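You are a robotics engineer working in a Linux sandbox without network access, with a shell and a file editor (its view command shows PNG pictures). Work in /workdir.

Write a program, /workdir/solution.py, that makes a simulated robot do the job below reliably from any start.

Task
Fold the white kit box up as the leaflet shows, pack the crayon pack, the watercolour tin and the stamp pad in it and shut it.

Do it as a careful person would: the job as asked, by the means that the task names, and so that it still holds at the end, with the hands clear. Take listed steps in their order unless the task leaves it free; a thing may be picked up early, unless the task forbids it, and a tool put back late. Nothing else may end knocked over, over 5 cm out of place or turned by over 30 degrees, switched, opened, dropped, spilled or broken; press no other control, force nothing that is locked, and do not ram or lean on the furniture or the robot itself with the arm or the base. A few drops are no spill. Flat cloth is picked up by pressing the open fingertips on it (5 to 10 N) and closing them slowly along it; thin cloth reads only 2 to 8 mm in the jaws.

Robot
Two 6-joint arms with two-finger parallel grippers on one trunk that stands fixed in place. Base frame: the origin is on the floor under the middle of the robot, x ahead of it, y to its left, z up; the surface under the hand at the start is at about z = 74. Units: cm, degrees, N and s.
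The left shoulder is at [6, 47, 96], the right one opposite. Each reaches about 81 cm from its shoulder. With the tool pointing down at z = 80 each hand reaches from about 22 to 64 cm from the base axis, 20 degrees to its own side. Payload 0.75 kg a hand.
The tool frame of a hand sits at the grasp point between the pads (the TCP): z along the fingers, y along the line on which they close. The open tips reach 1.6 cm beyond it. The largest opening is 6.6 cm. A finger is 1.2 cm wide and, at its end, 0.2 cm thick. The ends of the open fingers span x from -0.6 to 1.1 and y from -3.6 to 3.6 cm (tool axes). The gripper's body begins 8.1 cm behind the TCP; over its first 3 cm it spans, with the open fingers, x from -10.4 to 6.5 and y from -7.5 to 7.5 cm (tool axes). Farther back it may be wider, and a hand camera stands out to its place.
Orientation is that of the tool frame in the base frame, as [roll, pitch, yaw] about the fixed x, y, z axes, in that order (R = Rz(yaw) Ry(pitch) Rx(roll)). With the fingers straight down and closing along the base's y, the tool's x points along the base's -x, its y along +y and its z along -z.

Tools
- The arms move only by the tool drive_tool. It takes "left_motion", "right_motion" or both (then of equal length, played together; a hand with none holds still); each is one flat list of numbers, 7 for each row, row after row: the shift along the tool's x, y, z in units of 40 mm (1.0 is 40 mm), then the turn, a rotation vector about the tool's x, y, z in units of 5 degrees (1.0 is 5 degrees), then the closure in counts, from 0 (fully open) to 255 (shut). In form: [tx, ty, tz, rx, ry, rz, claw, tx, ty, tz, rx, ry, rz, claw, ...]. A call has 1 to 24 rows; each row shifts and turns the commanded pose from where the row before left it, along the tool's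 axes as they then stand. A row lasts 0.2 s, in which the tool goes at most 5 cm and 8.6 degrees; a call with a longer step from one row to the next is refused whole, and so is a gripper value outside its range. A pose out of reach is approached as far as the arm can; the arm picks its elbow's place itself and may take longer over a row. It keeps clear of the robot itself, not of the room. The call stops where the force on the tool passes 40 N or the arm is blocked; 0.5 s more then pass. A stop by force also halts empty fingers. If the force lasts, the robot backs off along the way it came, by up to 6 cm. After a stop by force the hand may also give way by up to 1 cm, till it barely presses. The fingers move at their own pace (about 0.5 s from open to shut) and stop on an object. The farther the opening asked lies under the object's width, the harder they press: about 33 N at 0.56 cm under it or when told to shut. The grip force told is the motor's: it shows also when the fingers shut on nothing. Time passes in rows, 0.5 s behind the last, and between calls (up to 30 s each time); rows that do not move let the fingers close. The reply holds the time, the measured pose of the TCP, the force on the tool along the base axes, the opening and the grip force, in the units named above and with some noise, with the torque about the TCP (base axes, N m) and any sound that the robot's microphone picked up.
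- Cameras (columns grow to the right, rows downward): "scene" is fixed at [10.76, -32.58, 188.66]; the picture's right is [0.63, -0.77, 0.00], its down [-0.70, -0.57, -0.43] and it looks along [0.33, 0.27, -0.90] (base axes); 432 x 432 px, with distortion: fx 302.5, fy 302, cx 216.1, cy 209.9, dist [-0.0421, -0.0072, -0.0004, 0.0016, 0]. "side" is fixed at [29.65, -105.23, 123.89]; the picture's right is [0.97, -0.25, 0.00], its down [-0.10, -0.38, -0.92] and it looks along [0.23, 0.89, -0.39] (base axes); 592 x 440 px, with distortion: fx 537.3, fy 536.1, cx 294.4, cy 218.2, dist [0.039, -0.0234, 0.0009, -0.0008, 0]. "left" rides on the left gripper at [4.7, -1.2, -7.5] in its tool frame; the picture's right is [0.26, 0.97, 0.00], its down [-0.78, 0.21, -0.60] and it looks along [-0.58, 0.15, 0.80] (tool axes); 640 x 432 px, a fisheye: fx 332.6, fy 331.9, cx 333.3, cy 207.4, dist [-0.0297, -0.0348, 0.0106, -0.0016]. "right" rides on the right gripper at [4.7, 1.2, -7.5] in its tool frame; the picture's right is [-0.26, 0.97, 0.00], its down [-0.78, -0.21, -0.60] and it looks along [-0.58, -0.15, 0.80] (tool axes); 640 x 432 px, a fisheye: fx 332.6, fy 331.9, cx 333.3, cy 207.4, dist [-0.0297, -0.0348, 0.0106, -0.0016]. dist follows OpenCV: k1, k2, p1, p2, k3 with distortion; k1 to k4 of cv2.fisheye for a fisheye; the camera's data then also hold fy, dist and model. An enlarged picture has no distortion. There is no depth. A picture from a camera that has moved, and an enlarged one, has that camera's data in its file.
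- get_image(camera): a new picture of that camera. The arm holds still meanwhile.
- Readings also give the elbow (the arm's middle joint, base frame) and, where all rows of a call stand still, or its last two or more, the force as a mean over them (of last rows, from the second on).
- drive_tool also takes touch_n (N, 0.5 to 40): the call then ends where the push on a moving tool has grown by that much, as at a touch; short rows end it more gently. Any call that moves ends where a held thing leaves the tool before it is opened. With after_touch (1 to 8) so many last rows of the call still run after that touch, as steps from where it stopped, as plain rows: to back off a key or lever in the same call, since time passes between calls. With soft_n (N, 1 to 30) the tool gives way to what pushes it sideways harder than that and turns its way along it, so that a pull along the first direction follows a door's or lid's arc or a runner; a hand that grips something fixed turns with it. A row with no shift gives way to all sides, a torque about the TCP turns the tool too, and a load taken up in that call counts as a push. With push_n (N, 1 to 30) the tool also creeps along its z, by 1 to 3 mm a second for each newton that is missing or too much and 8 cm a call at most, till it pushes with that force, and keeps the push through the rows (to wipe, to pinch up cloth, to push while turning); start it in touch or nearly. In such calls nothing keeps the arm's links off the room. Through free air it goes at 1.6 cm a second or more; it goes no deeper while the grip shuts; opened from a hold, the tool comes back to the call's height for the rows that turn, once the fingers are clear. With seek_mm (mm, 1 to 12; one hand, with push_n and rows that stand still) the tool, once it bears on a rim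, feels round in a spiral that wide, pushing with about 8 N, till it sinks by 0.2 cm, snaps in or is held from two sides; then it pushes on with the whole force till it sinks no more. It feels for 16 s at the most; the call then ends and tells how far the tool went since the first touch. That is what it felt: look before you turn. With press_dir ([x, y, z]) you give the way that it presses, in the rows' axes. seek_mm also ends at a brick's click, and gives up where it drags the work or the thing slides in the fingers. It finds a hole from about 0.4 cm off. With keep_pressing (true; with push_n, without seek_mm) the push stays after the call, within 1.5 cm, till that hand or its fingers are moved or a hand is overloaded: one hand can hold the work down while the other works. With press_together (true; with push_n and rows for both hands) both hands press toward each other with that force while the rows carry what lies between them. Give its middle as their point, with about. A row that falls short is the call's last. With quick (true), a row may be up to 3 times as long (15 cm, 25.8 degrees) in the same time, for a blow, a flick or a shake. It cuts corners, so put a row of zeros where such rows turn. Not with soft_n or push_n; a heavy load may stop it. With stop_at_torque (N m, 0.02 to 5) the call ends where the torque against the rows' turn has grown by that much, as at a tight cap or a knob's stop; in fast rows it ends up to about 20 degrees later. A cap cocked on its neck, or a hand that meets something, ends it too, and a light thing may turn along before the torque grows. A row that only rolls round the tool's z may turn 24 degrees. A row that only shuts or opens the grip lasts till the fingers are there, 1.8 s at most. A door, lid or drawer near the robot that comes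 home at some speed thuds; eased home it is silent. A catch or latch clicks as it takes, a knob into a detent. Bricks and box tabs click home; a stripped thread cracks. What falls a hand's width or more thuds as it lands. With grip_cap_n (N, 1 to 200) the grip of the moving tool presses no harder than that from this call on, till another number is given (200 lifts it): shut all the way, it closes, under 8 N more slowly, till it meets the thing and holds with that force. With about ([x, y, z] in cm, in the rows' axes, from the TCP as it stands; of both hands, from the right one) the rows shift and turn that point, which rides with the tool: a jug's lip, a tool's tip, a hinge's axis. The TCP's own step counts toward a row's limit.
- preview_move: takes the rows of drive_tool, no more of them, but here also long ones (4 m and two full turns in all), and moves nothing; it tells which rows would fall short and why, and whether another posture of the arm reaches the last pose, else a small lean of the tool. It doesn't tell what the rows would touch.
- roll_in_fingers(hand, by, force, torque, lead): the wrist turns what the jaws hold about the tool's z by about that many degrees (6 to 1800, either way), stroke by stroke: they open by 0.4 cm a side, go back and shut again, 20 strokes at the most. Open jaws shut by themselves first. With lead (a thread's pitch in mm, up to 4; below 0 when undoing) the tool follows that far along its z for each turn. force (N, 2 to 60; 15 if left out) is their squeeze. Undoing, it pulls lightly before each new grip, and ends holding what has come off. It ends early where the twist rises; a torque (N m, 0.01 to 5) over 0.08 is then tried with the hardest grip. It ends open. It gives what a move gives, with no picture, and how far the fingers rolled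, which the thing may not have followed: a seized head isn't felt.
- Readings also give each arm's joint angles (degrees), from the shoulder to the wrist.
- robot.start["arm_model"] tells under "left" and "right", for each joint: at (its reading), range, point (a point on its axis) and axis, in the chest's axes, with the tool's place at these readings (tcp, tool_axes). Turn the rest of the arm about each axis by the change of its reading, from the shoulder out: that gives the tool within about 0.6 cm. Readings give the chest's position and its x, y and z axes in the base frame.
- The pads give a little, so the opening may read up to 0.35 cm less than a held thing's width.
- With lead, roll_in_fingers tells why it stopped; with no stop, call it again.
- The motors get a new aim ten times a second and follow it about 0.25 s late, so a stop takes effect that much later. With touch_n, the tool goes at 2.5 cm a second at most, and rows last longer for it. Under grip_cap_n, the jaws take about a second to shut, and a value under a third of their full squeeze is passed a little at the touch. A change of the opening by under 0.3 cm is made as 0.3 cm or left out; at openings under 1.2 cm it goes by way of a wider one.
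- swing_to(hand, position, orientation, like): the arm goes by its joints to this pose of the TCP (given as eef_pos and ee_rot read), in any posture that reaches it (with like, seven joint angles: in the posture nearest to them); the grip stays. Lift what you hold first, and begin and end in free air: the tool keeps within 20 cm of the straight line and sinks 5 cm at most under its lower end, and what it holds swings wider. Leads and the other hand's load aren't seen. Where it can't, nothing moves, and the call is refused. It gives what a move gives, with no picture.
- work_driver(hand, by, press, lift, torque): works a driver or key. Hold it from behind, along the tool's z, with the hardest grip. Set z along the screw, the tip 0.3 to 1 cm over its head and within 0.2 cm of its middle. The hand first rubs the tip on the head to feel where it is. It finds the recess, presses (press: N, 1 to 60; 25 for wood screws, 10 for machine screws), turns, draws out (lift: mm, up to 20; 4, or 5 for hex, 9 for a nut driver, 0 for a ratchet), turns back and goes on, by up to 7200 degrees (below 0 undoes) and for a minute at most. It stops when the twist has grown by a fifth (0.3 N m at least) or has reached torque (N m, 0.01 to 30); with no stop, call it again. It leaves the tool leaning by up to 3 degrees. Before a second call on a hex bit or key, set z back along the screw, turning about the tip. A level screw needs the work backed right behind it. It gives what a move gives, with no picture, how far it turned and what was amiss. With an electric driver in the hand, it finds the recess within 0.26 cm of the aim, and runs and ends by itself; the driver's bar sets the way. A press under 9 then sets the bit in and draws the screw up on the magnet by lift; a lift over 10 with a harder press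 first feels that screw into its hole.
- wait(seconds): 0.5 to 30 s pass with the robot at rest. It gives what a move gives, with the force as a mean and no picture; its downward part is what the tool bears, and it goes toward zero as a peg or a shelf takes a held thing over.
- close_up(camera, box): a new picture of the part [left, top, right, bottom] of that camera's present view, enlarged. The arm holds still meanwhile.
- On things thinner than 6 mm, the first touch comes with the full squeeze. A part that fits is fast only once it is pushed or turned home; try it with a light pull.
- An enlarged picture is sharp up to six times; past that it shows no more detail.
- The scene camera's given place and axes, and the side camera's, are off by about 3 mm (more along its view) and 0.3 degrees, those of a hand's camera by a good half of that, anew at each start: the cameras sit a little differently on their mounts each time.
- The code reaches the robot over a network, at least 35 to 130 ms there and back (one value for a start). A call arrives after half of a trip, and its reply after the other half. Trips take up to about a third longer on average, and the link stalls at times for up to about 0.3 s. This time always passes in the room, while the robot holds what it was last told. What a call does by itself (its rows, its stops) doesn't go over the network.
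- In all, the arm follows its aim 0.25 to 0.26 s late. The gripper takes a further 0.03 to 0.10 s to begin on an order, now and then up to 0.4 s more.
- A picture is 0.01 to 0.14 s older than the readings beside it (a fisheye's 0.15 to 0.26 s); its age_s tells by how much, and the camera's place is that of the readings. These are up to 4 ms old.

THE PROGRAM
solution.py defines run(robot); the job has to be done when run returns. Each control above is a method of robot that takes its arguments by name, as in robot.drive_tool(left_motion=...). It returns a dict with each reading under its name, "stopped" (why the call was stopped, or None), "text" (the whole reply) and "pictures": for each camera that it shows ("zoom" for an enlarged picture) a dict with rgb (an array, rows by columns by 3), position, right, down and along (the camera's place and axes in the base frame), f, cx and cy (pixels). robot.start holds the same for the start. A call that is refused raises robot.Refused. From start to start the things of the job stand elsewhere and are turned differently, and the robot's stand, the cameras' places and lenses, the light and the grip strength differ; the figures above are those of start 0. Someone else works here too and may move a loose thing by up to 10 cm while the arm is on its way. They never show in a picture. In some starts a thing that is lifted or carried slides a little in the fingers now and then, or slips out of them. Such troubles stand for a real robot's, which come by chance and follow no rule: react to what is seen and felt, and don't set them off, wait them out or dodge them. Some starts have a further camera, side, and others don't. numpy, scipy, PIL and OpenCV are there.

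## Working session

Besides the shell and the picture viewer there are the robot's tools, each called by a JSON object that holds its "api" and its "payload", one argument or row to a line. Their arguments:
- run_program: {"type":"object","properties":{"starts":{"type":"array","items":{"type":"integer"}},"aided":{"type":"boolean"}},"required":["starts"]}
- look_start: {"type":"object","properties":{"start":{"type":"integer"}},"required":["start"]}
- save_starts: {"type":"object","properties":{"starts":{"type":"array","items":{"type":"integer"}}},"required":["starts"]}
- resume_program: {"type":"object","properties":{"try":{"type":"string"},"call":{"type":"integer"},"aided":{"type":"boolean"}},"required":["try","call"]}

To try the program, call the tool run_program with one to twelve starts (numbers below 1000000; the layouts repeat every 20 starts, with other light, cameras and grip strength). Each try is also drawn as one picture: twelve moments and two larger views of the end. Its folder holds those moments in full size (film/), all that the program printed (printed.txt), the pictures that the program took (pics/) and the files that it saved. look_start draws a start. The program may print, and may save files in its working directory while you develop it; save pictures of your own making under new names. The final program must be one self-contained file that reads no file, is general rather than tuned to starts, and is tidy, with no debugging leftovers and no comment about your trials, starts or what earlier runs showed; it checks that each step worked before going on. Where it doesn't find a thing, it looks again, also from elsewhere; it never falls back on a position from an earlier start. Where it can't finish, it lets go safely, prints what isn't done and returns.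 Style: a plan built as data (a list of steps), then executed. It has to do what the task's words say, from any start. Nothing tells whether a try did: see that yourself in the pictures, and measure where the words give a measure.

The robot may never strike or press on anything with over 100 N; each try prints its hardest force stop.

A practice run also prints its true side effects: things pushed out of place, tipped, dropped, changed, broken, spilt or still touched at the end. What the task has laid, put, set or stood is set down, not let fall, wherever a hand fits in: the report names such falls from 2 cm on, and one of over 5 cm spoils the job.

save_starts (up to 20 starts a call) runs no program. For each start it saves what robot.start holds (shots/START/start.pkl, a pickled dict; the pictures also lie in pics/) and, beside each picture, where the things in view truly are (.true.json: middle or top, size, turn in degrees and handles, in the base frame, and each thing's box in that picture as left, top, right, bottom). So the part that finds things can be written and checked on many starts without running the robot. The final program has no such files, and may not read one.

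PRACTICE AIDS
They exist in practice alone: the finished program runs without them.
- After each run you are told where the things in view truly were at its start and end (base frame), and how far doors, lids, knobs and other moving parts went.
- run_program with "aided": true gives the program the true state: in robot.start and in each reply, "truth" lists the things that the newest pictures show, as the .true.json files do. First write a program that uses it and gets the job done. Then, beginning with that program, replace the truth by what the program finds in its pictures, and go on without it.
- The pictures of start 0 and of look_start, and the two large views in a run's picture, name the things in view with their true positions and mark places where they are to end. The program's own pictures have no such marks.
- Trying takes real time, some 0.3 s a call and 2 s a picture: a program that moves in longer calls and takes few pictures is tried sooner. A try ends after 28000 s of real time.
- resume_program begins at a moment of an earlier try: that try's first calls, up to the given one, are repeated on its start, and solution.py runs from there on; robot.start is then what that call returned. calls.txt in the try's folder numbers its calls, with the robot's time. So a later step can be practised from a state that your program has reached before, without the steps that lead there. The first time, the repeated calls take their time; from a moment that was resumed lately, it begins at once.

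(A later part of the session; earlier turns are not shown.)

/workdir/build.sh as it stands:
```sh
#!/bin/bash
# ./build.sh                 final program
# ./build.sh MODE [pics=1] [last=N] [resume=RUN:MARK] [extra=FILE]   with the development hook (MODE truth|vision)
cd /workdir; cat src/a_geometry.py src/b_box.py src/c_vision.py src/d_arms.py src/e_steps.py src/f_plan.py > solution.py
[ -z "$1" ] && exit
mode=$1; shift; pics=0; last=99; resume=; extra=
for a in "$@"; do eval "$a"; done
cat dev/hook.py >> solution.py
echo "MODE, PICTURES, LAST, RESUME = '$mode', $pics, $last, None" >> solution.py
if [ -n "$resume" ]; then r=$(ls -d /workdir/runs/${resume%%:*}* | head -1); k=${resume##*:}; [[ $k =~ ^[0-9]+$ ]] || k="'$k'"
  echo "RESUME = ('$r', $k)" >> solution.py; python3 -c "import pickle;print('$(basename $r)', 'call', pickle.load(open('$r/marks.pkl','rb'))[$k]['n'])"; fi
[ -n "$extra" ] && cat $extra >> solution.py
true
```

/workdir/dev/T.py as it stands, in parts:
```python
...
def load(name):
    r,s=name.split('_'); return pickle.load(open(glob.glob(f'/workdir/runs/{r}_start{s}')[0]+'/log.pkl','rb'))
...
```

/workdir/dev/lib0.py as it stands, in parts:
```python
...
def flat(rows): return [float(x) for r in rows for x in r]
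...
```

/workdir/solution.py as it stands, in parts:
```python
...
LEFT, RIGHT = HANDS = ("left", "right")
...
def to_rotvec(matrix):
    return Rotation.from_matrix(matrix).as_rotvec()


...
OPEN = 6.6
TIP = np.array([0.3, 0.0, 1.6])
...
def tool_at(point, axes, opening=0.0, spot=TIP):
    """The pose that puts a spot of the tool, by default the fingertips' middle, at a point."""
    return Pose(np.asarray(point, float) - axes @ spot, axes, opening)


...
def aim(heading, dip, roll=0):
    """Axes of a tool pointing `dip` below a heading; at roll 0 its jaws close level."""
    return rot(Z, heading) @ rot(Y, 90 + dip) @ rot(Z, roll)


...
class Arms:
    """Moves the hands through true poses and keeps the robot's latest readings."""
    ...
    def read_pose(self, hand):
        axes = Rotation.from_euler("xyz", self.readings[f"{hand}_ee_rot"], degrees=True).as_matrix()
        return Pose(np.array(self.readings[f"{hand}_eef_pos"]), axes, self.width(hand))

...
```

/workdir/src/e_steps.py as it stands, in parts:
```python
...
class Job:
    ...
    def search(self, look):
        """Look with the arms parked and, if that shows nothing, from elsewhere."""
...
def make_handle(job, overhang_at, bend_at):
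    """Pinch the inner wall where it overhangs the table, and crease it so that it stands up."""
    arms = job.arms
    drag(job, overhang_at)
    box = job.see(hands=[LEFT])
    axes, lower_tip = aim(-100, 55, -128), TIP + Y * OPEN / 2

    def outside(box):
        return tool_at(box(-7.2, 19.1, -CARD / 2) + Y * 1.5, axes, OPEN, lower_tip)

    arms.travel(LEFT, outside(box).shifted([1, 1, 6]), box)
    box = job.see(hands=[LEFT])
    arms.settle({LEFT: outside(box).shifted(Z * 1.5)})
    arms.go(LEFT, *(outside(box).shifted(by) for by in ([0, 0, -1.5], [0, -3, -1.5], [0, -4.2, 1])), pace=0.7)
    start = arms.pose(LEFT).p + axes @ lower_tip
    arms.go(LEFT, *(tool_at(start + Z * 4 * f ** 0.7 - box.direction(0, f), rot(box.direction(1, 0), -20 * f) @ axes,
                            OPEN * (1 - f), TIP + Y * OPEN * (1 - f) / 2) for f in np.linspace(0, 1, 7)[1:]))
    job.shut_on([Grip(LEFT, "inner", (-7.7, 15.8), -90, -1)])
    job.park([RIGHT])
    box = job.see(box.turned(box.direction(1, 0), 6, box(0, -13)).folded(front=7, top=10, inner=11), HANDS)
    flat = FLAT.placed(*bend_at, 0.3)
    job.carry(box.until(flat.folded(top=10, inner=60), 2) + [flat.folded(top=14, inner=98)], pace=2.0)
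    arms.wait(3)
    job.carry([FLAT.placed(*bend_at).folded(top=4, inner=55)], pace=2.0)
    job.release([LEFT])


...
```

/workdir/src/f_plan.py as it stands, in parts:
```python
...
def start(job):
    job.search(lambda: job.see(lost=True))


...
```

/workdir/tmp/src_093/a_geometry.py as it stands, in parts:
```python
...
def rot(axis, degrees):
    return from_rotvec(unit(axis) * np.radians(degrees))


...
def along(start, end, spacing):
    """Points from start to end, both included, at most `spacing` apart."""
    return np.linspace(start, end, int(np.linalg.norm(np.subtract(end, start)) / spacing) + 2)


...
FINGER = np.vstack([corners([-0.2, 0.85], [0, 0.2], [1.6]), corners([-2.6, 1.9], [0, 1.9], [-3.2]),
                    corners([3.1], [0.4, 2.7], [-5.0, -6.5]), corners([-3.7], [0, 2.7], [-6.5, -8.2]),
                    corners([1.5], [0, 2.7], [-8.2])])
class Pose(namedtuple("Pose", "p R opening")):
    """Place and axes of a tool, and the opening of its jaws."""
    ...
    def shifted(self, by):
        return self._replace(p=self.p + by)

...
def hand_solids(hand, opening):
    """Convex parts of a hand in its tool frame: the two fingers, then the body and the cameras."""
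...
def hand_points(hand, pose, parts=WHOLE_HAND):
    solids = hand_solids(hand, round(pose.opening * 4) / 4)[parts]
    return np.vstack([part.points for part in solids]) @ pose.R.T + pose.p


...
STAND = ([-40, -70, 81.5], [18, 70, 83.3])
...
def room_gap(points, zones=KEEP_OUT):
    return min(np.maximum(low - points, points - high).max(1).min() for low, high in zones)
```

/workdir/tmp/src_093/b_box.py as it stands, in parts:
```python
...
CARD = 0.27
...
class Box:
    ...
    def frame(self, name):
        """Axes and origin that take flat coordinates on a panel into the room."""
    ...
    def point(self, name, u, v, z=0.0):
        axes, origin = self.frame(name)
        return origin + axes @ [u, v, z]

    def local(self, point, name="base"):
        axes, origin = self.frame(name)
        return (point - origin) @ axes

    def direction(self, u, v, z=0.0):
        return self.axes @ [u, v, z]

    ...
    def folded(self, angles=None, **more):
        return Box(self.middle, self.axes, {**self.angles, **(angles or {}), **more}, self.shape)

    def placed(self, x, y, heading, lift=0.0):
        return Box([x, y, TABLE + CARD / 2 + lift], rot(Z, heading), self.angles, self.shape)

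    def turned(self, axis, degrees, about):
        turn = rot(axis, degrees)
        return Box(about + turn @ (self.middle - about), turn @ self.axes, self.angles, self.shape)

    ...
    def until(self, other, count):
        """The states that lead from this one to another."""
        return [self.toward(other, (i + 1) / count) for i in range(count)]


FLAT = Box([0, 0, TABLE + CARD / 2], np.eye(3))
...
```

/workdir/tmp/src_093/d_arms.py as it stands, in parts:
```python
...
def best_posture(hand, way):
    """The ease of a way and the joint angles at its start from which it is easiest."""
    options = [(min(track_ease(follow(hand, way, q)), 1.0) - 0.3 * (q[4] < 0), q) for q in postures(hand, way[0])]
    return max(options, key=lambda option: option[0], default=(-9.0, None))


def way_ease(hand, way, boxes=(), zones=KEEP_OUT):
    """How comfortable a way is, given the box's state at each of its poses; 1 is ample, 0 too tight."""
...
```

```bash
cd /workdir && python3 - <<'E'
import pickle,glob,numpy as np
for s in (0,1,3,6,10,13,21,33):
    f=f'shots/{s}/start.pkl'
    try: d=pickle.load(open(f,'rb'))
    except Exception as e: print(s,'none'); continue
    print(s,{k:d[k] for k in d if 'chest' in k})
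for r in ('094_start13','094_start33','094_start21','094_start3','094_start10','094_start6'):
    L=pickle.load(open(f'runs/{r}/log.pkl','rb'))
    e=[x for x in L if x['caller']=='make_handle'][1]
    print(r,e['n'],np.round(e['error']['left'],1),np.round(e['joints']['left']),{k:v for k,v in e['readings'].items() if 'chest pos' in k})
E
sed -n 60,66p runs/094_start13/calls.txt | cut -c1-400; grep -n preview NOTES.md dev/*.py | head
```

```text
0 {'chest position': [-0.0, 0.02, 96.0], 'chest axes': [[1.0, -0.0004, 0.0], [0.0004, 1.0, 0.0], [0.0, 0.0, 1.0]]}
1 {'chest position': [0.01, 0.0, 96.0], 'chest axes': [[1.0, -0.0004, 0.0], [0.0004, 1.0, 0.0], [0.0, 0.0, 1.0]]}
3 {'chest position': [0.01, -0.02, 96.0], 'chest axes': [[1.0, -0.0004, 0.0], [0.0004, 1.0, 0.0], [0.0, 0.0, 1.0]]}
6 {'chest position': [-0.01, 0.0, 96.01], 'chest axes': [[1.0, -0.0004, 0.0], [0.0004, 1.0, 0.0], [0.0, 0.0, 1.0]]}
10 {'chest position': [-0.0, -0.02, 96.01], 'chest axes': [[1.0, -0.0004, 0.0], [0.0004, 1.0, 0.0], [0.0, 0.0, 1.0]]}
13 {'chest position': [0.0, 0.01, 96.01], 'chest axes': [[1.0, -0.0004, 0.0], [0.0004, 1.0, 0.0], [0.0, 0.0, 1.0]]}
21 {'chest position': [0.0, 0.02, 96.0], 'chest axes': [[1.0, -0.0004, 0.0], [0.0004, 1.0, 0.0], [0.0, 0.0, 1.0]]}
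33 {'chest position': [0.0, 0.01, 96.01], 'chest axes': [[1.0, -0.0004, 0.0], [0.0004, 1.0, 0.0], [0.0, 0.0, 1.0]]}
094_start13 60 [-1.3 -0.2  0.2  3.2  2.5 -0.9] [ 52.  16. 127.  63.  26.  21.] {'chest position': [0.0, 0.01, 96.01]}
094_start33 51 [-1.8  0.5  0.3  3.9  2.6 -1.9] [ 52.  15. 128.  63.  26.  21.] {'chest position': [0.0, 0.01, 96.01]}
094_start21 42 [-0.8 -0.3  0.8  4.2 -2.1  0. ] [ 51.  16. 127.  63.  31.  19.] {'chest position': [-0.02, 0.02, 96.0]}
094_start3 39 [-0.6  0.2 -0.1  4.1  0.6 -0.7] [ 51.  15. 127.  63.  28.  20.] {'chest position': [0.01, -0.02, 96.0]}
094_start10 70 [-0.5 -0.5  0.7  4.8 -2.   2.4] [ 51.  16. 127.  61.  31.  18.] {'chest position': [-0.02, -0.02, 96.01]}
094_start6 54 [-0.8 -0.3  0.5  1.9  1.7 -0.3] [ 51.  16. 127.  64.  27.  20.] {'chest position': [-0.03, 0.01, 96.01]}
60 49.9 s get_image
61 51.5 s drive_tool
62 52.3 s drive_tool
63 55.7 s drive_tool
64 57.4 s drive_tool
65 58.2 s drive_tool
66 59.4 s drive_tool
dev/ctl.py:143:def preview(c,h,way):
dev/ctl.py:147:    r=c.robot.preview_move(**{h+'_motion':[float(x) for x in rows]}); c.rec(r); return r['text']
```

View /workdir/runs/094_start13/film.png

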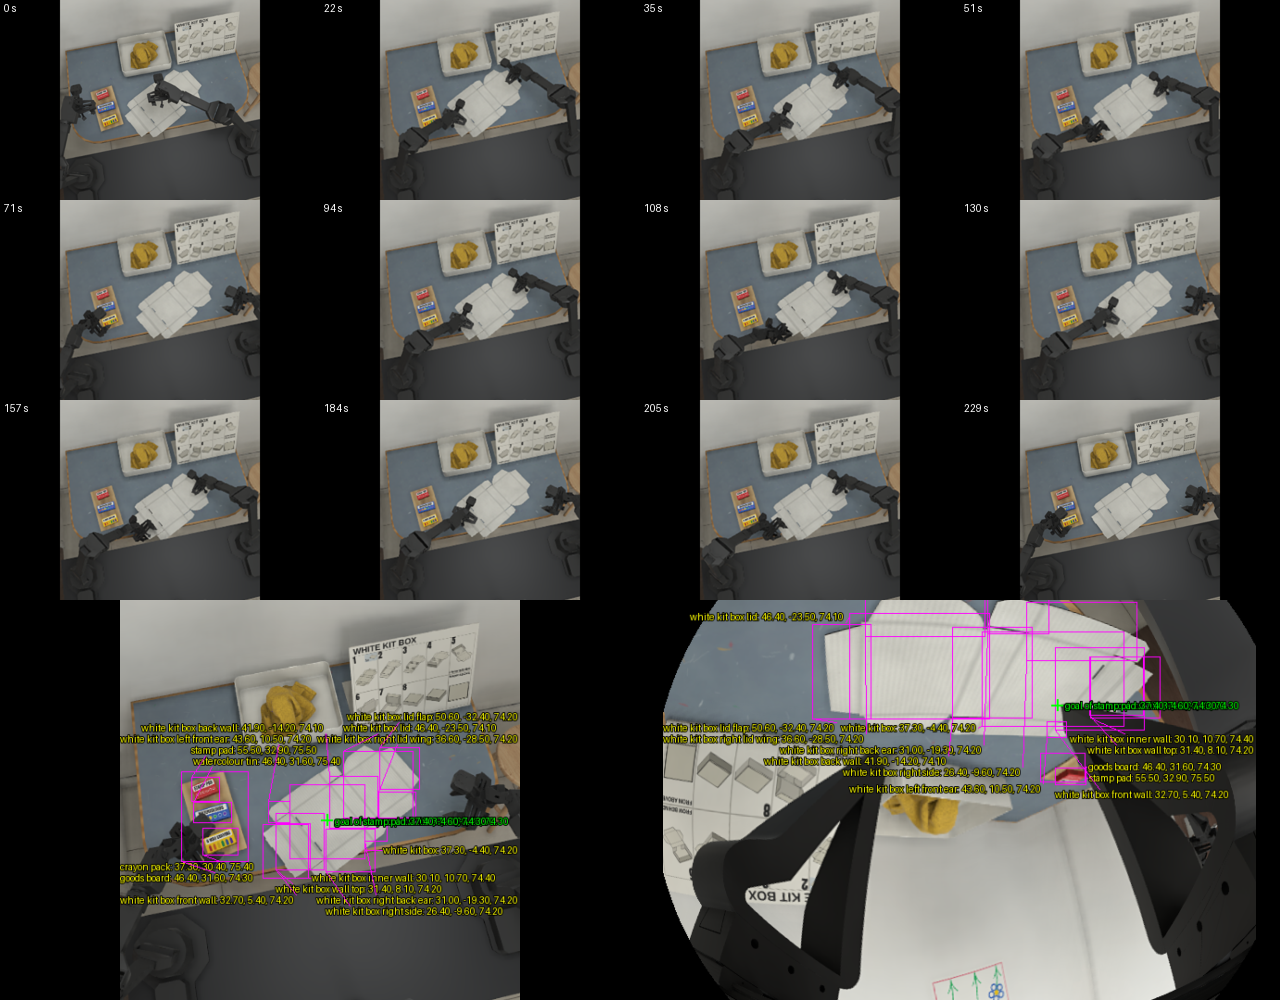

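```bash
cd /workdir && ./build.sh && cat >> solution.py <<'E'


def run(robot):
    out = open('probe.txt', 'w')
    arms = Arms(robot)
    lower_tip = TIP + Y * OPEN / 2
    for heading, dip, roll in itertools.product((-85, -100, -110, -120), (45, 55, 62), (-110, -120, -135)):
        axes = aim(heading, dip, roll)
        way = [tool_at([27, 12, 80], axes, OPEN, lower_tip)] + [tool_at([26 - 0.5 * i, 10, 72.5], axes, OPEN, lower_tip) for i in range(22)]
        last, rows = arms.read_pose(LEFT), []
        for pose in way:
            rows += [*(last.R.T @ (pose.p - last.p) / 4), *(np.degrees(to_rotvec(last.R.T @ pose.R)) / 5), 0]
            last = pose
        try: text = robot.preview_move(left_motion=[float(x) for x in rows])['text']
        except robot.Refused as e: text = 'REFUSED ' + str(e)
        print(heading, dip, roll, '|', text.replace('\n', ' ')[:330], file=out, flush=True)
E
```

```text
(no output)
```

{"api": "resume_program", "payload": {
  "try": "094_start13",
  "call": 60
}}

```text
start 13: the program ran to its end; ended at 54 s after 36 calls; force stops 0; side effects: kit box lid is still touched; picture: runs/095_start13/film.png
truly, at the start (base frame, cm): white kit box middle [39.9, -0.3, 74.1], turned -152.0 degrees; crayon pack middle [37.3, 30.4, 75.4], turned -79.0 degrees; white kit box inside top [40.0, -0.5, 74.3], turned -152.0 degrees; watercolour tin middle [46.4, 31.6, 75.4], turned -84.0 degrees; stamp pad middle [55.5, 32.9, 75.5], turned -78.0 degrees; white kit box right side middle [29.2, -5.9, 74.1], turned to 0.0 degrees (shut 90.0, open 0.0); white kit box back wall middle [45.0, -9.9, 74.1], turned to -0.0 degrees (shut 90.0, open 0.0); white kit box front wall middle [34.8, 9.3, 74.1], turned to -0.0 degrees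 (shut 90.0, open 0.0); white kit box right back ear middle [34.3, -15.4, 74.1], turned to 0.0 degrees (shut 90.0, open 0.0); white kit box right front ear middle [24.2, 3.6, 74.1], turned to -0.0 degrees (shut 90.0, open 0.0); white kit box wall top middle [33.4, 11.9, 74.1], turned to -0.0 degrees (shut 90.0, open 0.0); white kit box left side middle [50.6, 5.3, 74.1], turned to 0.0 degrees (shut 90.0, open 0.0); white kit box inner wall middle [32.1, 14.5, 74.1], turned to -0.0 degrees (shut 90.0, open 0.0); white kit box left back ear middle [55.6, -4.2, 74.1], turned to 0.0 degrees (shut 90.0, open 0.0); white kit box left front ear middle [45.5, 14.8, 74.1], turned to -0.0 degrees (shut 90.0, open 0.0); white kit box lid middle [49.8, -19.0, 74.1], turned to -0.0 degrees (shut 90.0, open 0.0)
truly, at the end (base frame, cm): white kit box middle [36.5, -4.0, 74.2], turned -154.0 degrees; crayon pack middle [37.3, 30.4, 75.4], turned -79.0 degrees; white kit box inside top [36.6, -4.1, 74.3], turned -154.0 degrees; watercolour tin middle [46.4, 31.6, 75.4], turned -84.0 degrees; stamp pad middle [55.5, 32.9, 75.5], turned -78.0 degrees; white kit box lid flap middle [49.9, -31.9, 74.2], turned to 0.0 degrees (shut 90.0, open 0.0); white kit box lid middle [45.7, -23.0, 74.1], turned to -0.0 degrees (shut 90.0, open 0.0); white kit box inner wall middle [29.2, 11.1, 74.2], turned to 0.2 degrees (shut 90.0, open 0.0); white kit box right lid wing middle [35.9, -28.1, 74.2], turned to 0.0 degrees (shut 90.0, open 0.0); white kit box wall top middle [30.5, 8.5, 74.2], turned to -0.2 degrees (shut 90.0, open 0.0); white kit box front wall middle [31.8, 5.8, 74.2], turned to 0.0 degrees (shut 90.0, open 0.0); white kit box right front ear middle [21.0, 0.5, 74.2], turned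 to 0.0 degrees (shut 90.0, open 0.0); white kit box left lid wing middle [55.7, -18.5, 74.2], turned to 0.0 degrees (shut 90.0, open 0.0); white kit box back wall middle [41.2, -13.7, 74.1], turned to 0.0 degrees (shut 90.0, open 0.0); white kit box right back ear middle [30.3, -18.9, 74.2], turned to 0.0 degrees (shut 90.0, open 0.0); white kit box left front ear middle [42.7, 10.9, 74.2], turned to 0.0 degrees (shut 90.0, open 0.0)
truly, parts that move: white kit box right side turns from 90 (shut) to 0 (open) degrees: 0 at the start, 0 to 0 on the way, -0 at the end; white kit box back wall turns from 90 (shut) to 0 (open) degrees: -0 at the start, -0 to -0 on the way, 0 at the end; white kit box front wall turns from 90 (shut) to 0 (open) degrees: -0 at the start, -0 to -0 on the way, 0 at the end; white kit box right back ear turns from 90 (shut) to 0 (open) degrees: 0 at the start, 0 to 0 on the way, 0 at the end; white kit box right front ear turns from 90 (shut) to 0 (open) degrees: -0 at the start, -0 to -0 on the way, 0 at the end; white kit box wall top turns from 90 (shut) to 0 (open) degrees: -0 at the start, -0.4 to -0 on the way, -0.2 at the end; white kit box left side turns from 90 (shut) to 0 (open) degrees: 0 at the start, 0 to 0 on the way, 0 at the end; white kit box inner wall turns from 90 (shut) to 0 (open) degrees: -0 at the start, -0 to 0.4 on the way, 0.2 at the end
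```

```bash
cd /workdir && head -2 runs/095_start13/probe.txt; python3 - <<'E'
import re,sys
sys.path.insert(0,'.')
exec(open('src/a_geometry.py').read())
lower_tip = TIP + Y * OPEN / 2
for l in open('runs/095_start13/probe.txt'):
    h,d,r=map(int,l.split('|')[0].split()); m=re.search(r'row (\d+)[^;]*',l)
    axes=aim(h,d,r)
    model=min((x for x in np.arange(14,27,0.1) if room_gap(hand_points(LEFT,tool_at([x,10,72.5],axes,OPEN,lower_tip)),[STAND])>0),default=None)
    P=hand_points(LEFT,tool_at([22,10,72.5],axes,OPEN,lower_tip)); low=P[P[:,2]<74]
    print(h,d,r,'first bad x',m and 26-0.5*(int(m[1])-2),'model',model and round(model,1),'below table max x-22',round(low[:,0].max()-22,1),'upper tip',np.round(axes@(-Y*OPEN),1), m and m[0][:60])
E
```

```text
-85 45 -110 | left hand would fall short: row 13, 14, 15, 16, 17, 18, 19, 20, 21, 22, 23 (row 13: the arm would meet the robot's body; short by 0.7 cm and 0.0 degrees; no clear posture reaches the last pose from here)
-85 45 -120 | left hand would fall short: row 12, 13, 14, 15, 16, 17, 18, 19, 20, 21, 22, 23 (row 12: the arm would meet the robot's body; short by 0.6 cm and 0.0 degrees; no clear posture reaches the last pose from here)
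-85 45 -110 first bad x 20.5 model 22.8 below table max x-22 1.6 upper tip [ 2.6 -4.2  4.4] row 13, 14, 15, 16, 17, 18, 19, 20, 21, 22, 23 (row 13: the 
-85 45 -120 first bad x 21.0 model 21.8 below table max x-22 1.5 upper tip [ 3.6 -3.7  4. ] row 12, 13, 14, 15, 16, 17, 18, 19, 20, 21, 22, 23 (row 12: 
-85 45 -135 first bad x 21.5 model 20.5 below table max x-22 1.4 upper tip [ 4.9 -2.9  3.3] row 11, 12, 13, 14, 15, 16, 17, 18, 19, 20, 21, 22, 23 (row 
-85 55 -110 first bad x 20.5 model 22.7 below table max x-22 1.3 upper tip [ 2.7 -4.9  3.6] row 13, 14, 15, 16, 17, 18, 19, 20, 21, 22, 23 (row 13: the 
-85 55 -120 first bad x 21.0 model 21.6 below table max x-22 1.2 upper tip [ 3.7 -4.4  3.3] row 12, 13, 14, 15, 16, 17, 18, 19, 20, 21, 22, 23 (row 12: 
-85 55 -135 first bad x 21.5 model 21.8 below table max x-22 1.0 upper tip [ 5.  -3.4  2.7] row 11, 12, 13, 14, 15, 16, 17, 18, 19, 20, 21, 22, 23 (row 
-85 62 -110 first bad x 20.5 model 22.6 below table max x-22 1.3 upper tip [ 2.7 -5.3  2.9] row 13, 14, 15, 16, 17, 18, 19, 20, 21, 22, 23 (row 13: the 
-85 62 -120 first bad x 21.0 model 22.0 below table max x-22 1.2 upper tip [ 3.7 -4.7  2.7] row 12, 13, 14, 15, 16, 17, 18, 19, 20, 21, 22, 23 (row 12: 
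-85 62 -135 first bad x 21.5 model 22.6 below table max x-22 1.0 upper tip [ 5.  -3.7  2.2] row 11, 12, 13, 14, 15, 16, 17, 18, 19, 20, 21, 22, 23 (row 
-100 45 -110 first bad x 19.0 model 22.1 below table max x-22 3.0 upper tip [ 1.5 -4.7  4.4] row 16, 17, 18, 19, 20, 21, 22, 23 (row 16: the arm would me
-100 45 -120 first bad x 19.5 model 21.2 below table max x-22 2.5 upper tip [ 2.5 -4.6  4. ] row 15, 16, 17, 18, 19, 20, 21, 22, 23 (row 15: the arm woul
-100 45 -135 first bad x 19.5 model 19.0 below table max x-22 2.3 upper tip [ 4.  -4.1  3.3] row 15, 16, 17, 18, 19, 20, 21, 22, 23 (row 15: the arm woul
-100 55 -110 first bad x 19.5 model 22.4 below table max x-22 1.9 upper tip [ 1.3 -5.4  3.6] row 15, 16, 17, 18, 19, 20, 21, 22, 23 (row 15: the arm woul
-100 55 -120 first bad x 19.5 model 21.6 below table max x-22 1.6 upper tip [ 2.4 -5.2  3.3] row 15, 16, 17, 18, 19, 20, 21, 22, 23 (row 15: the arm woul
-100 55 -135 first bad x 20.0 model 19.7 below table max x-22 1.4 upper tip [ 3.9 -4.6  2.7] row 14, 15, 16, 17, 18, 19, 20, 21, 22, 23 (row 14: the arm 
-100 62 -110 first bad x 19.5 model 22.6 below table max x-22 1.6 upper tip [ 1.3 -5.8  2.9] row 15, 16, 17, 18, 19, 20, 21, 22, 23 (row 15: the arm woul
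-100 62 -120 first bad x 19.5 model 21.8 below table max x-22 1.6 upper tip [ 2.4 -5.5  2.7] row 15, 16, 17, 18, 19, 20, 21, 22, 23 (row 15: the arm woul
-100 62 -135 first bad x 20.0 model 20.6 below table max x-22 1.4 upper tip [ 3.9 -4.9  2.2] row 14, 15, 16, 17, 18, 19, 20, 21, 22, 23 (row 14: the arm 
-110 45 -110 first bad x 18.0 model 21.5 below table max x-22 3.8 upper tip [ 0.6 -4.9  4.4] row 18, 19, 20, 21, 22, 23 (row 18: the arm would meet the r
-110 45 -120 first bad x 18.5 model 20.7 below table max x-22 3.4 upper tip [ 1.7 -4.9  4. ] row 17, 18, 19, 20, 21, 22, 23 (row 17: the arm would meet t
-110 45 -135 first bad x 18.5 model 18.7 below table max x-22 3.1 upper tip [ 3.3 -4.7  3.3] row 17, 18, 19, 20, 21, 22, 23 (row 17: the arm would meet t
-110 55 -110 first bad x 18.0 model 22.1 below table max x-22 2.4 upper tip [ 0.4 -5.5  3.6] row 18, 19, 20, 21, 22, 23 (row 18: the arm would meet the r
-110 55 -120 first bad x 18.5 model 21.4 below table max x-22 2.1 upper tip [ 1.5 -5.5  3.3] row 17, 18, 19, 20, 21, 22, 23 (row 17: the arm would meet t
-110 55 -135 first bad x 19.0 model 19.3 below table max x-22 1.7 upper tip [ 3.1 -5.2  2.7] row 16, 17, 18, 19, 20, 21, 22, 23 (row 16: the arm would me
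-110 62 -110 first bad x 18.5 model 22.5 below table max x-22 1.8 upper tip [ 0.2 -5.9  2.9] row 17, 18, 19, 20, 21, 22, 23 (row 17: the arm would meet t
-110 62 -120 first bad x 18.5 model 21.8 below table max x-22 1.8 upper tip [ 1.4 -5.9  2.7] row 17, 18, 19, 20, 21, 22, 23 (row 17: the arm would meet t
-110 62 -135 first bad x 19.0 model 19.8 below table max x-22 1.7 upper tip [ 3.  -5.5  2.2] row 16, 17, 18, 19, 20, 21, 22, 23 (row 16: the arm would me
-120 45 -110 first bad x 17.5 model 20.8 below table max x-22 4.5 upper tip [-0.2 -4.9  4.4] row 19, 20, 21, 22, 23 (row 19: the arm would meet the robot
-120 45 -120 first bad x 17.0 model 20.2 below table max x-22 4.1 upper tip [ 0.8 -5.2  4. ] row 20, 21, 22, 23 (row 20: the arm would meet the robot's b
-120 45 -135 first bad x 17.5 model 18.3 below table max x-22 4.2 upper tip [ 2.4 -5.2  3.3] row 19, 20, 21, 22, 23 (row 19: the arm would meet the robot
-120 55 -110 first bad x 18.0 model 21.6 below table max x-22 2.8 upper tip [-0.6 -5.5  3.6] row 18, 19, 20, 21, 22, 23 (row 18: the arm would meet the r
-120 55 -120 first bad x 17.5 model 21.1 below table max x-22 2.6 upper tip [ 0.5 -5.7  3.3] row 19, 20, 21, 22, 23 (row 19: the arm would meet the robot
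-120 55 -135 first bad x 18.0 model 19.2 below table max x-22 2.2 upper tip [ 2.1 -5.6  2.7] row 18, 19, 20, 21, 22, 23 (row 18: the arm would meet the r
-120 62 -110 first bad x 18.5 model 22.4 below table max x-22 2.0 upper tip [-0.8 -5.9  2.9] row 17, 18, 19, 20, 21, 22, 23 (row 17: the arm would meet t
-120 62 -120 first bad x 18.0 model 21.7 below table max x-22 1.9 upper tip [ 0.3 -6.   2.7] row 18, 19, 20, 21, 22, 23 (row 18: the arm would meet the r
-120 62 -135 first bad x 18.5 model 19.9 below table max x-22 1.9 upper tip [ 2.  -5.9  2.2] row 17, 18, 19, 20, 21, 22, 23 (row 17: the arm would meet t
```

```bash
cd /workdir && cat > tmp/scoop.py <<'E'
import re,sys
exec(open('src/a_geometry.py').read())
lower_tip = TIP + Y * OPEN / 2
def limit(axes,parts,z=72.5,zone=STAND):
    S=hand_solids(LEFT,6.5)
    P=np.vstack([S[i].points for i in parts]); pose=tool_at([0,10,z],axes,OPEN,lower_tip); P=P@pose.R.T+pose.p
    inz=(P[:,2]>zone[0][2])&(P[:,2]<zone[1][2])
    return 18-P[inz,0].min() if inz.any() else np.nan
if __name__=='__main__':
  D=[]
  for l in open('runs/095_start13/probe.txt'):
    h,d,r=map(int,l.split('|')[0].split()); m=re.search(r'row (\d+): .*?short by ([\d.]+)',l)
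    axes=aim(h,d,r); x=26-0.5*(int(m[1])-2)
    D.append((x,*[limit(axes,[i]) for i in range(6)],limit(axes,[0,1,2,3],zone=([0,0,70],[0,0,83.3]))))
    print(h,d,r,m[2],np.round(D[-1],1))
E
python3 tmp/scoop.py
```

```text
-85 45 -110 0.7 [20.5  nan 18.3 19.8 21.4 12.5 22.8 22.1]
-85 45 -120 0.6 [21.   nan 17.  19.6 21.1 12.9 21.7 22.3]
-85 45 -135 0.6 [21.5  nan 15.2 19.3 20.4 12.1 19.5 22.8]
-85 55 -110 0.6 [20.5  nan 18.1 20.6 21.1 12.2 22.6 22.1]
-85 55 -120 0.4 [21.   nan 16.8 20.7 19.9 12.7 21.6 22.2]
-85 55 -135 0.6 [21.5  nan 15.  21.7 18.9 13.6 19.3 22.6]
-85 62 -110 0.5 [20.5  nan 18.  21.4 17.1 12.1 22.5 22. ]
-85 62 -120 0.4 [21.   nan 16.7 21.9 17.2 12.5 21.5 22.2]
-85 62 -135 0.5 [21.5 19.1 14.9 22.5 18.1 13.4 19.2 22.5]
-100 45 -110 0.4 [19.   nan 18.4 17.7 19.2  9.6 22.1 20.5]
-100 45 -120 0.5 [19.5  nan 17.1 17.5 19.   9.6 21.2 20.8]
-100 45 -135 0.7 [19.5  nan 15.2 17.3 18.6  8.9 19.  21. ]
-100 55 -110 0.4 [19.5  nan 18.7 18.4 19.5 10.1 22.4 20.6]
-100 55 -120 0.5 [19.5  nan 17.4 18.7 18.3 10.2 21.5 20.9]
-100 55 -135 0.4 [20.   nan 15.5 19.6 17.2 10.6 19.3 21.2]
-100 62 -110 0.4 [19.5  nan 18.9 19.1 15.6 10.4 22.6 20.7]
-100 62 -120 0.6 [19.5  nan 17.6 19.7 15.6 10.5 21.7 21. ]
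-100 62 -135 0.4 [20.  18.1 15.7 20.5 16.6 11.  19.5 21.3]
-110 45 -110 0.4 [18.   nan 18.5 16.8 17.8  8.5 21.4 19.4]
-110 45 -120 0.3 [18.5  nan 17.2 16.2 17.7  7.8 20.7 19.7]
-110 45 -135 0.6 [18.5  nan 15.3 15.9 17.3  7.1 18.6 20.1]
-110 55 -110 0.7 [18.   nan 19.  17.3 18.4  9.2 22.  19.6]
-110 55 -120 0.5 [18.5  nan 17.8 17.3 17.3  8.8 21.3 20. ]
-110 55 -135 0.6 [19.   nan 15.9 18.1 16.2  8.9 19.3 20.4]
-110 62 -110 0.3 [18.5  nan 19.4 17.8 14.6  9.6 22.5 19.8]
-110 62 -120 0.7 [18.5  nan 18.2 18.2 14.6  9.4 21.8 20.2]
-110 62 -135 0.9 [19.  17.4 16.3 19.1 15.6  9.7 19.7 20.6]
-120 45 -110 0.7 [17.5  nan 18.7 16.3 16.4  8.  20.8 18.8]
-120 45 -120 0.6 [17.   nan 17.4 15.6 16.3  7.2 20.1 18.6]
-120 45 -135 0.7 [17.5  nan 15.6 14.7 16.1  5.6 18.2 19.1]
-120 55 -110 0.5 [18.   nan 19.5 17.2 17.3  8.8 21.6 19.5]
-120 55 -120 0.6 [17.5  nan 18.2 16.4 16.2  8.2 21.  19. ]
-120 55 -135 0.6 [18.   nan 16.4 16.6 15.1  7.5 19.2 19.5]
-120 62 -110 0.8 [18.5  nan 20.3 17.9 13.8  9.3 22.4 20.3]
-120 62 -120 0.5 [18.   nan 18.8 17.1 13.8  8.8 21.7 19.3]
-120 62 -135 0.4 [18.5 16.8 17.  17.6 14.8  8.6 19.8 19.9]
```

```bash
cd /workdir && cat src/a_geometry.py src/b_box.py src/c_vision.py src/d_arms.py src/e_steps.py > tmp/all.py && cat > tmp/scoop2.py <<'E'
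exec(open('tmp/all.py').read())
lower_tip = TIP + Y * OPEN / 2
S=hand_solids(LEFT,6.5)
def pts(axes,parts,z):
    pose=tool_at([0,10,z],axes,OPEN,lower_tip); return np.vstack([S[i].points for i in parts])@pose.R.T+pose.p
def dense(axes,z):
    F=FINGER+[0,OPEN/2,0]; P=np.vstack([along(a,b,0.1) for a,b in itertools.combinations(F,2)]); pose=tool_at([0,10,z],axes,OPEN,lower_tip); return P@pose.R.T+pose.p
rows=[]
for h,d,r in itertools.product(range(-100,-150,-5),range(46,72,4),range(-115,-160,-5)):
    axes=aim(h,d,r); up=axes@(-Y*OPEN); az=np.degrees(np.arctan2(up[1],up[0]))
    if abs(az+65)>14 or up[2]<2.4: continue
    P=pts(axes,[0,1,2,3],72.7); lim=18-P[P[:,2]<83.3,0].min()-1.0
    C=pts(axes,[5],72.7); cam=18-C[:,0].min() if C[:,2].min()<83.3 else 0
    P=dense(axes,72.7); ext=P[P[:,2]<74,0].max()
    # way
    box=FLAT.placed(36.2,-4,25); out=tool_at(box(-7.2,19.1,-CARD/2)+Y*1.5,axes,OPEN,lower_tip)
    way=[out.shifted([1,1,6]),out.shifted([0,0,-1.5]),out.shifted([0,-4.2,1])]
    start=way[-1].p+axes@lower_tip
    way+=[tool_at(start+Z*4*f**0.7-box.direction(0,f),rot(box.direction(1,0),-20*f)@axes,OPEN*(1-f),TIP+Y*OPEN*(1-f)/2) for f in (0.5,1)]
    b=box.turned(box.direction(1,0),6,box(0,-13)).folded(front=9,top=11,inner=12); flat=FLAT.placed(39,-2,10,0.3)
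    tool=way[-1]; A=b.frame('inner')[0]; spot=b.local(tool.p,'inner')
    states=b.until(flat.folded(top=10,inner=60),2)+[flat.folded(top=14,inner=98)]
    w2=[Pose(s.point('inner',*spot),s.frame('inner')[0]@A.T@tool.R,0) for s in states]
    ease=best_posture(LEFT,way+w2)[0]; ease2=way_ease(LEFT,w2,states)
    mis=np.degrees(np.arccos(abs(tool.R[:,1]@A[:,2])))
    rows.append((24.3-ext-lim,h,d,r,lim,ext,cam,az,up[2],ease,ease2,mis))
for x in sorted(rows,reverse=True)[:25]+[x for x in rows if x[1:4] in ((-100,54,-120),(-110,54,-125),(-110,54,-130))]: print('win %.1f (%d %d %d) lim %.1f ext %.1f cam %.1f az %.0f up %.1f ease %.1f %.1f mis %.0f'%x)
E
python3 tmp/scoop2.py
```

```text
win 3.7 (-125 58 -135) lim 18.2 ext 2.4 cam 20.2 az -75 up 2.5 ease 0.4 0.4 mis 14
win 3.6 (-130 54 -135) lim 17.6 ext 3.1 cam 19.6 az -79 up 2.7 ease 0.2 0.2 mis 14
win 3.6 (-130 54 -140) lim 17.7 ext 3.0 cam 19.3 az -74 up 2.5 ease 0.2 0.2 mis 13
win 3.5 (-125 54 -130) lim 17.8 ext 2.9 cam 20.1 az -79 up 3.0 ease 0.5 0.5 mis 13
win 3.5 (-120 58 -130) lim 18.5 ext 2.3 cam 20.6 az -75 up 2.7 ease 0.7 0.7 mis 12
win 3.5 (-125 54 -135) lim 18.0 ext 2.8 cam 19.7 az -74 up 2.7 ease 0.5 0.5 mis 11
win 3.5 (-120 58 -135) lim 18.6 ext 2.2 cam 20.2 az -70 up 2.5 ease 0.7 0.7 mis 11
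win 3.5 (-125 54 -140) lim 18.1 ext 2.7 cam 19.3 az -69 up 2.5 ease 0.5 0.5 mis 10
win 3.5 (-115 62 -125) lim 18.9 ext 1.9 cam 21.4 az -77 up 2.5 ease 0.8 0.8 mis 14
win 3.4 (-115 58 -125) lim 18.8 ext 2.1 cam 21.0 az -75 up 2.9 ease 0.9 0.9 mis 11
win 3.3 (-110 62 -120) lim 19.2 ext 1.8 cam 21.8 az -77 up 2.7 ease 1.0 1.0 mis 13
win 3.3 (-120 54 -130) lim 18.3 ext 2.7 cam 20.2 az -74 up 3.0 ease 0.8 0.8 mis 9
win 3.3 (-120 54 -140) lim 18.6 ext 2.4 cam 19.3 az -64 up 2.5 ease 0.9 0.9 mis 10
win 3.3 (-115 58 -130) lim 18.9 ext 2.1 cam 20.6 az -70 up 2.7 ease 0.9 0.9 mis 9
win 3.3 (-115 58 -135) lim 19.1 ext 1.9 cam 20.2 az -65 up 2.5 ease 1.0 1.0 mis 10
win 3.3 (-120 54 -135) lim 18.5 ext 2.6 cam 19.8 az -69 up 2.7 ease 0.8 0.8 mis 8
win 3.3 (-130 50 -145) lim 17.6 ext 3.5 cam 18.3 az -68 up 2.4 ease 0.3 -0.3 mis 11
win 3.2 (-110 62 -125) lim 19.4 ext 1.7 cam 21.3 az -72 up 2.5 ease 1.0 1.0 mis 11
win 3.2 (-110 58 -120) lim 19.1 ext 2.0 cam 21.5 az -76 up 3.0 ease 1.0 1.0 mis 10
win 3.2 (-105 66 -115) lim 19.6 ext 1.5 cam 22.4 az -78 up 2.4 ease 0.8 0.9 mis 16
win 3.2 (-115 54 -125) lim 18.6 ext 2.5 cam 20.7 az -74 up 3.2 ease 1.0 1.0 mis 8
win 3.2 (-125 50 -145) lim 18.0 ext 3.1 cam 18.4 az -63 up 2.4 ease 0.7 0.0 mis 10
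win 3.2 (-105 62 -115) lim 19.5 ext 1.7 cam 22.2 az -77 up 2.8 ease 1.0 1.0 mis 13
win 3.1 (-110 58 -125) lim 19.2 ext 1.9 cam 21.1 az -70 up 2.9 ease 1.0 1.0 mis 8
win 3.1 (-130 50 -140) lim 17.5 ext 3.6 cam 18.7 az -73 up 2.7 ease 0.3 -0.3 mis 10
win 2.6 (-100 54 -120) lim 19.9 ext 1.8 cam 21.5 az -64 up 3.4 ease 1.0 1.0 mis 1
win 3.0 (-110 54 -125) lim 19.1 ext 2.2 cam 20.8 az -69 up 3.2 ease 1.0 1.0 mis 5
win 2.9 (-110 54 -130) lim 19.2 ext 2.1 cam 20.4 az -64 up 3.0 ease 1.0 1.0 mis 5
```

```bash
cd /workdir && python3 - <<'E'
p='src/e_steps.py'; s=open(p).read()
def rep(a,b):
    global s
    assert s.count(a)==1,(s.count(a),a)
    s=s.replace(a,b)
rep("aim(-100, 55, -128)","aim(-116, 57, -127)")
rep("([0, 0, -1.5], [0, -3, -1.5], [0, -4.2, 1])","([0, 0, -1.3], [0, -3, -1.3], [0, -4.2, 1])")
open(p,'w').write(s)
E
./build.sh vision last=1
```

```text
(no output)
```

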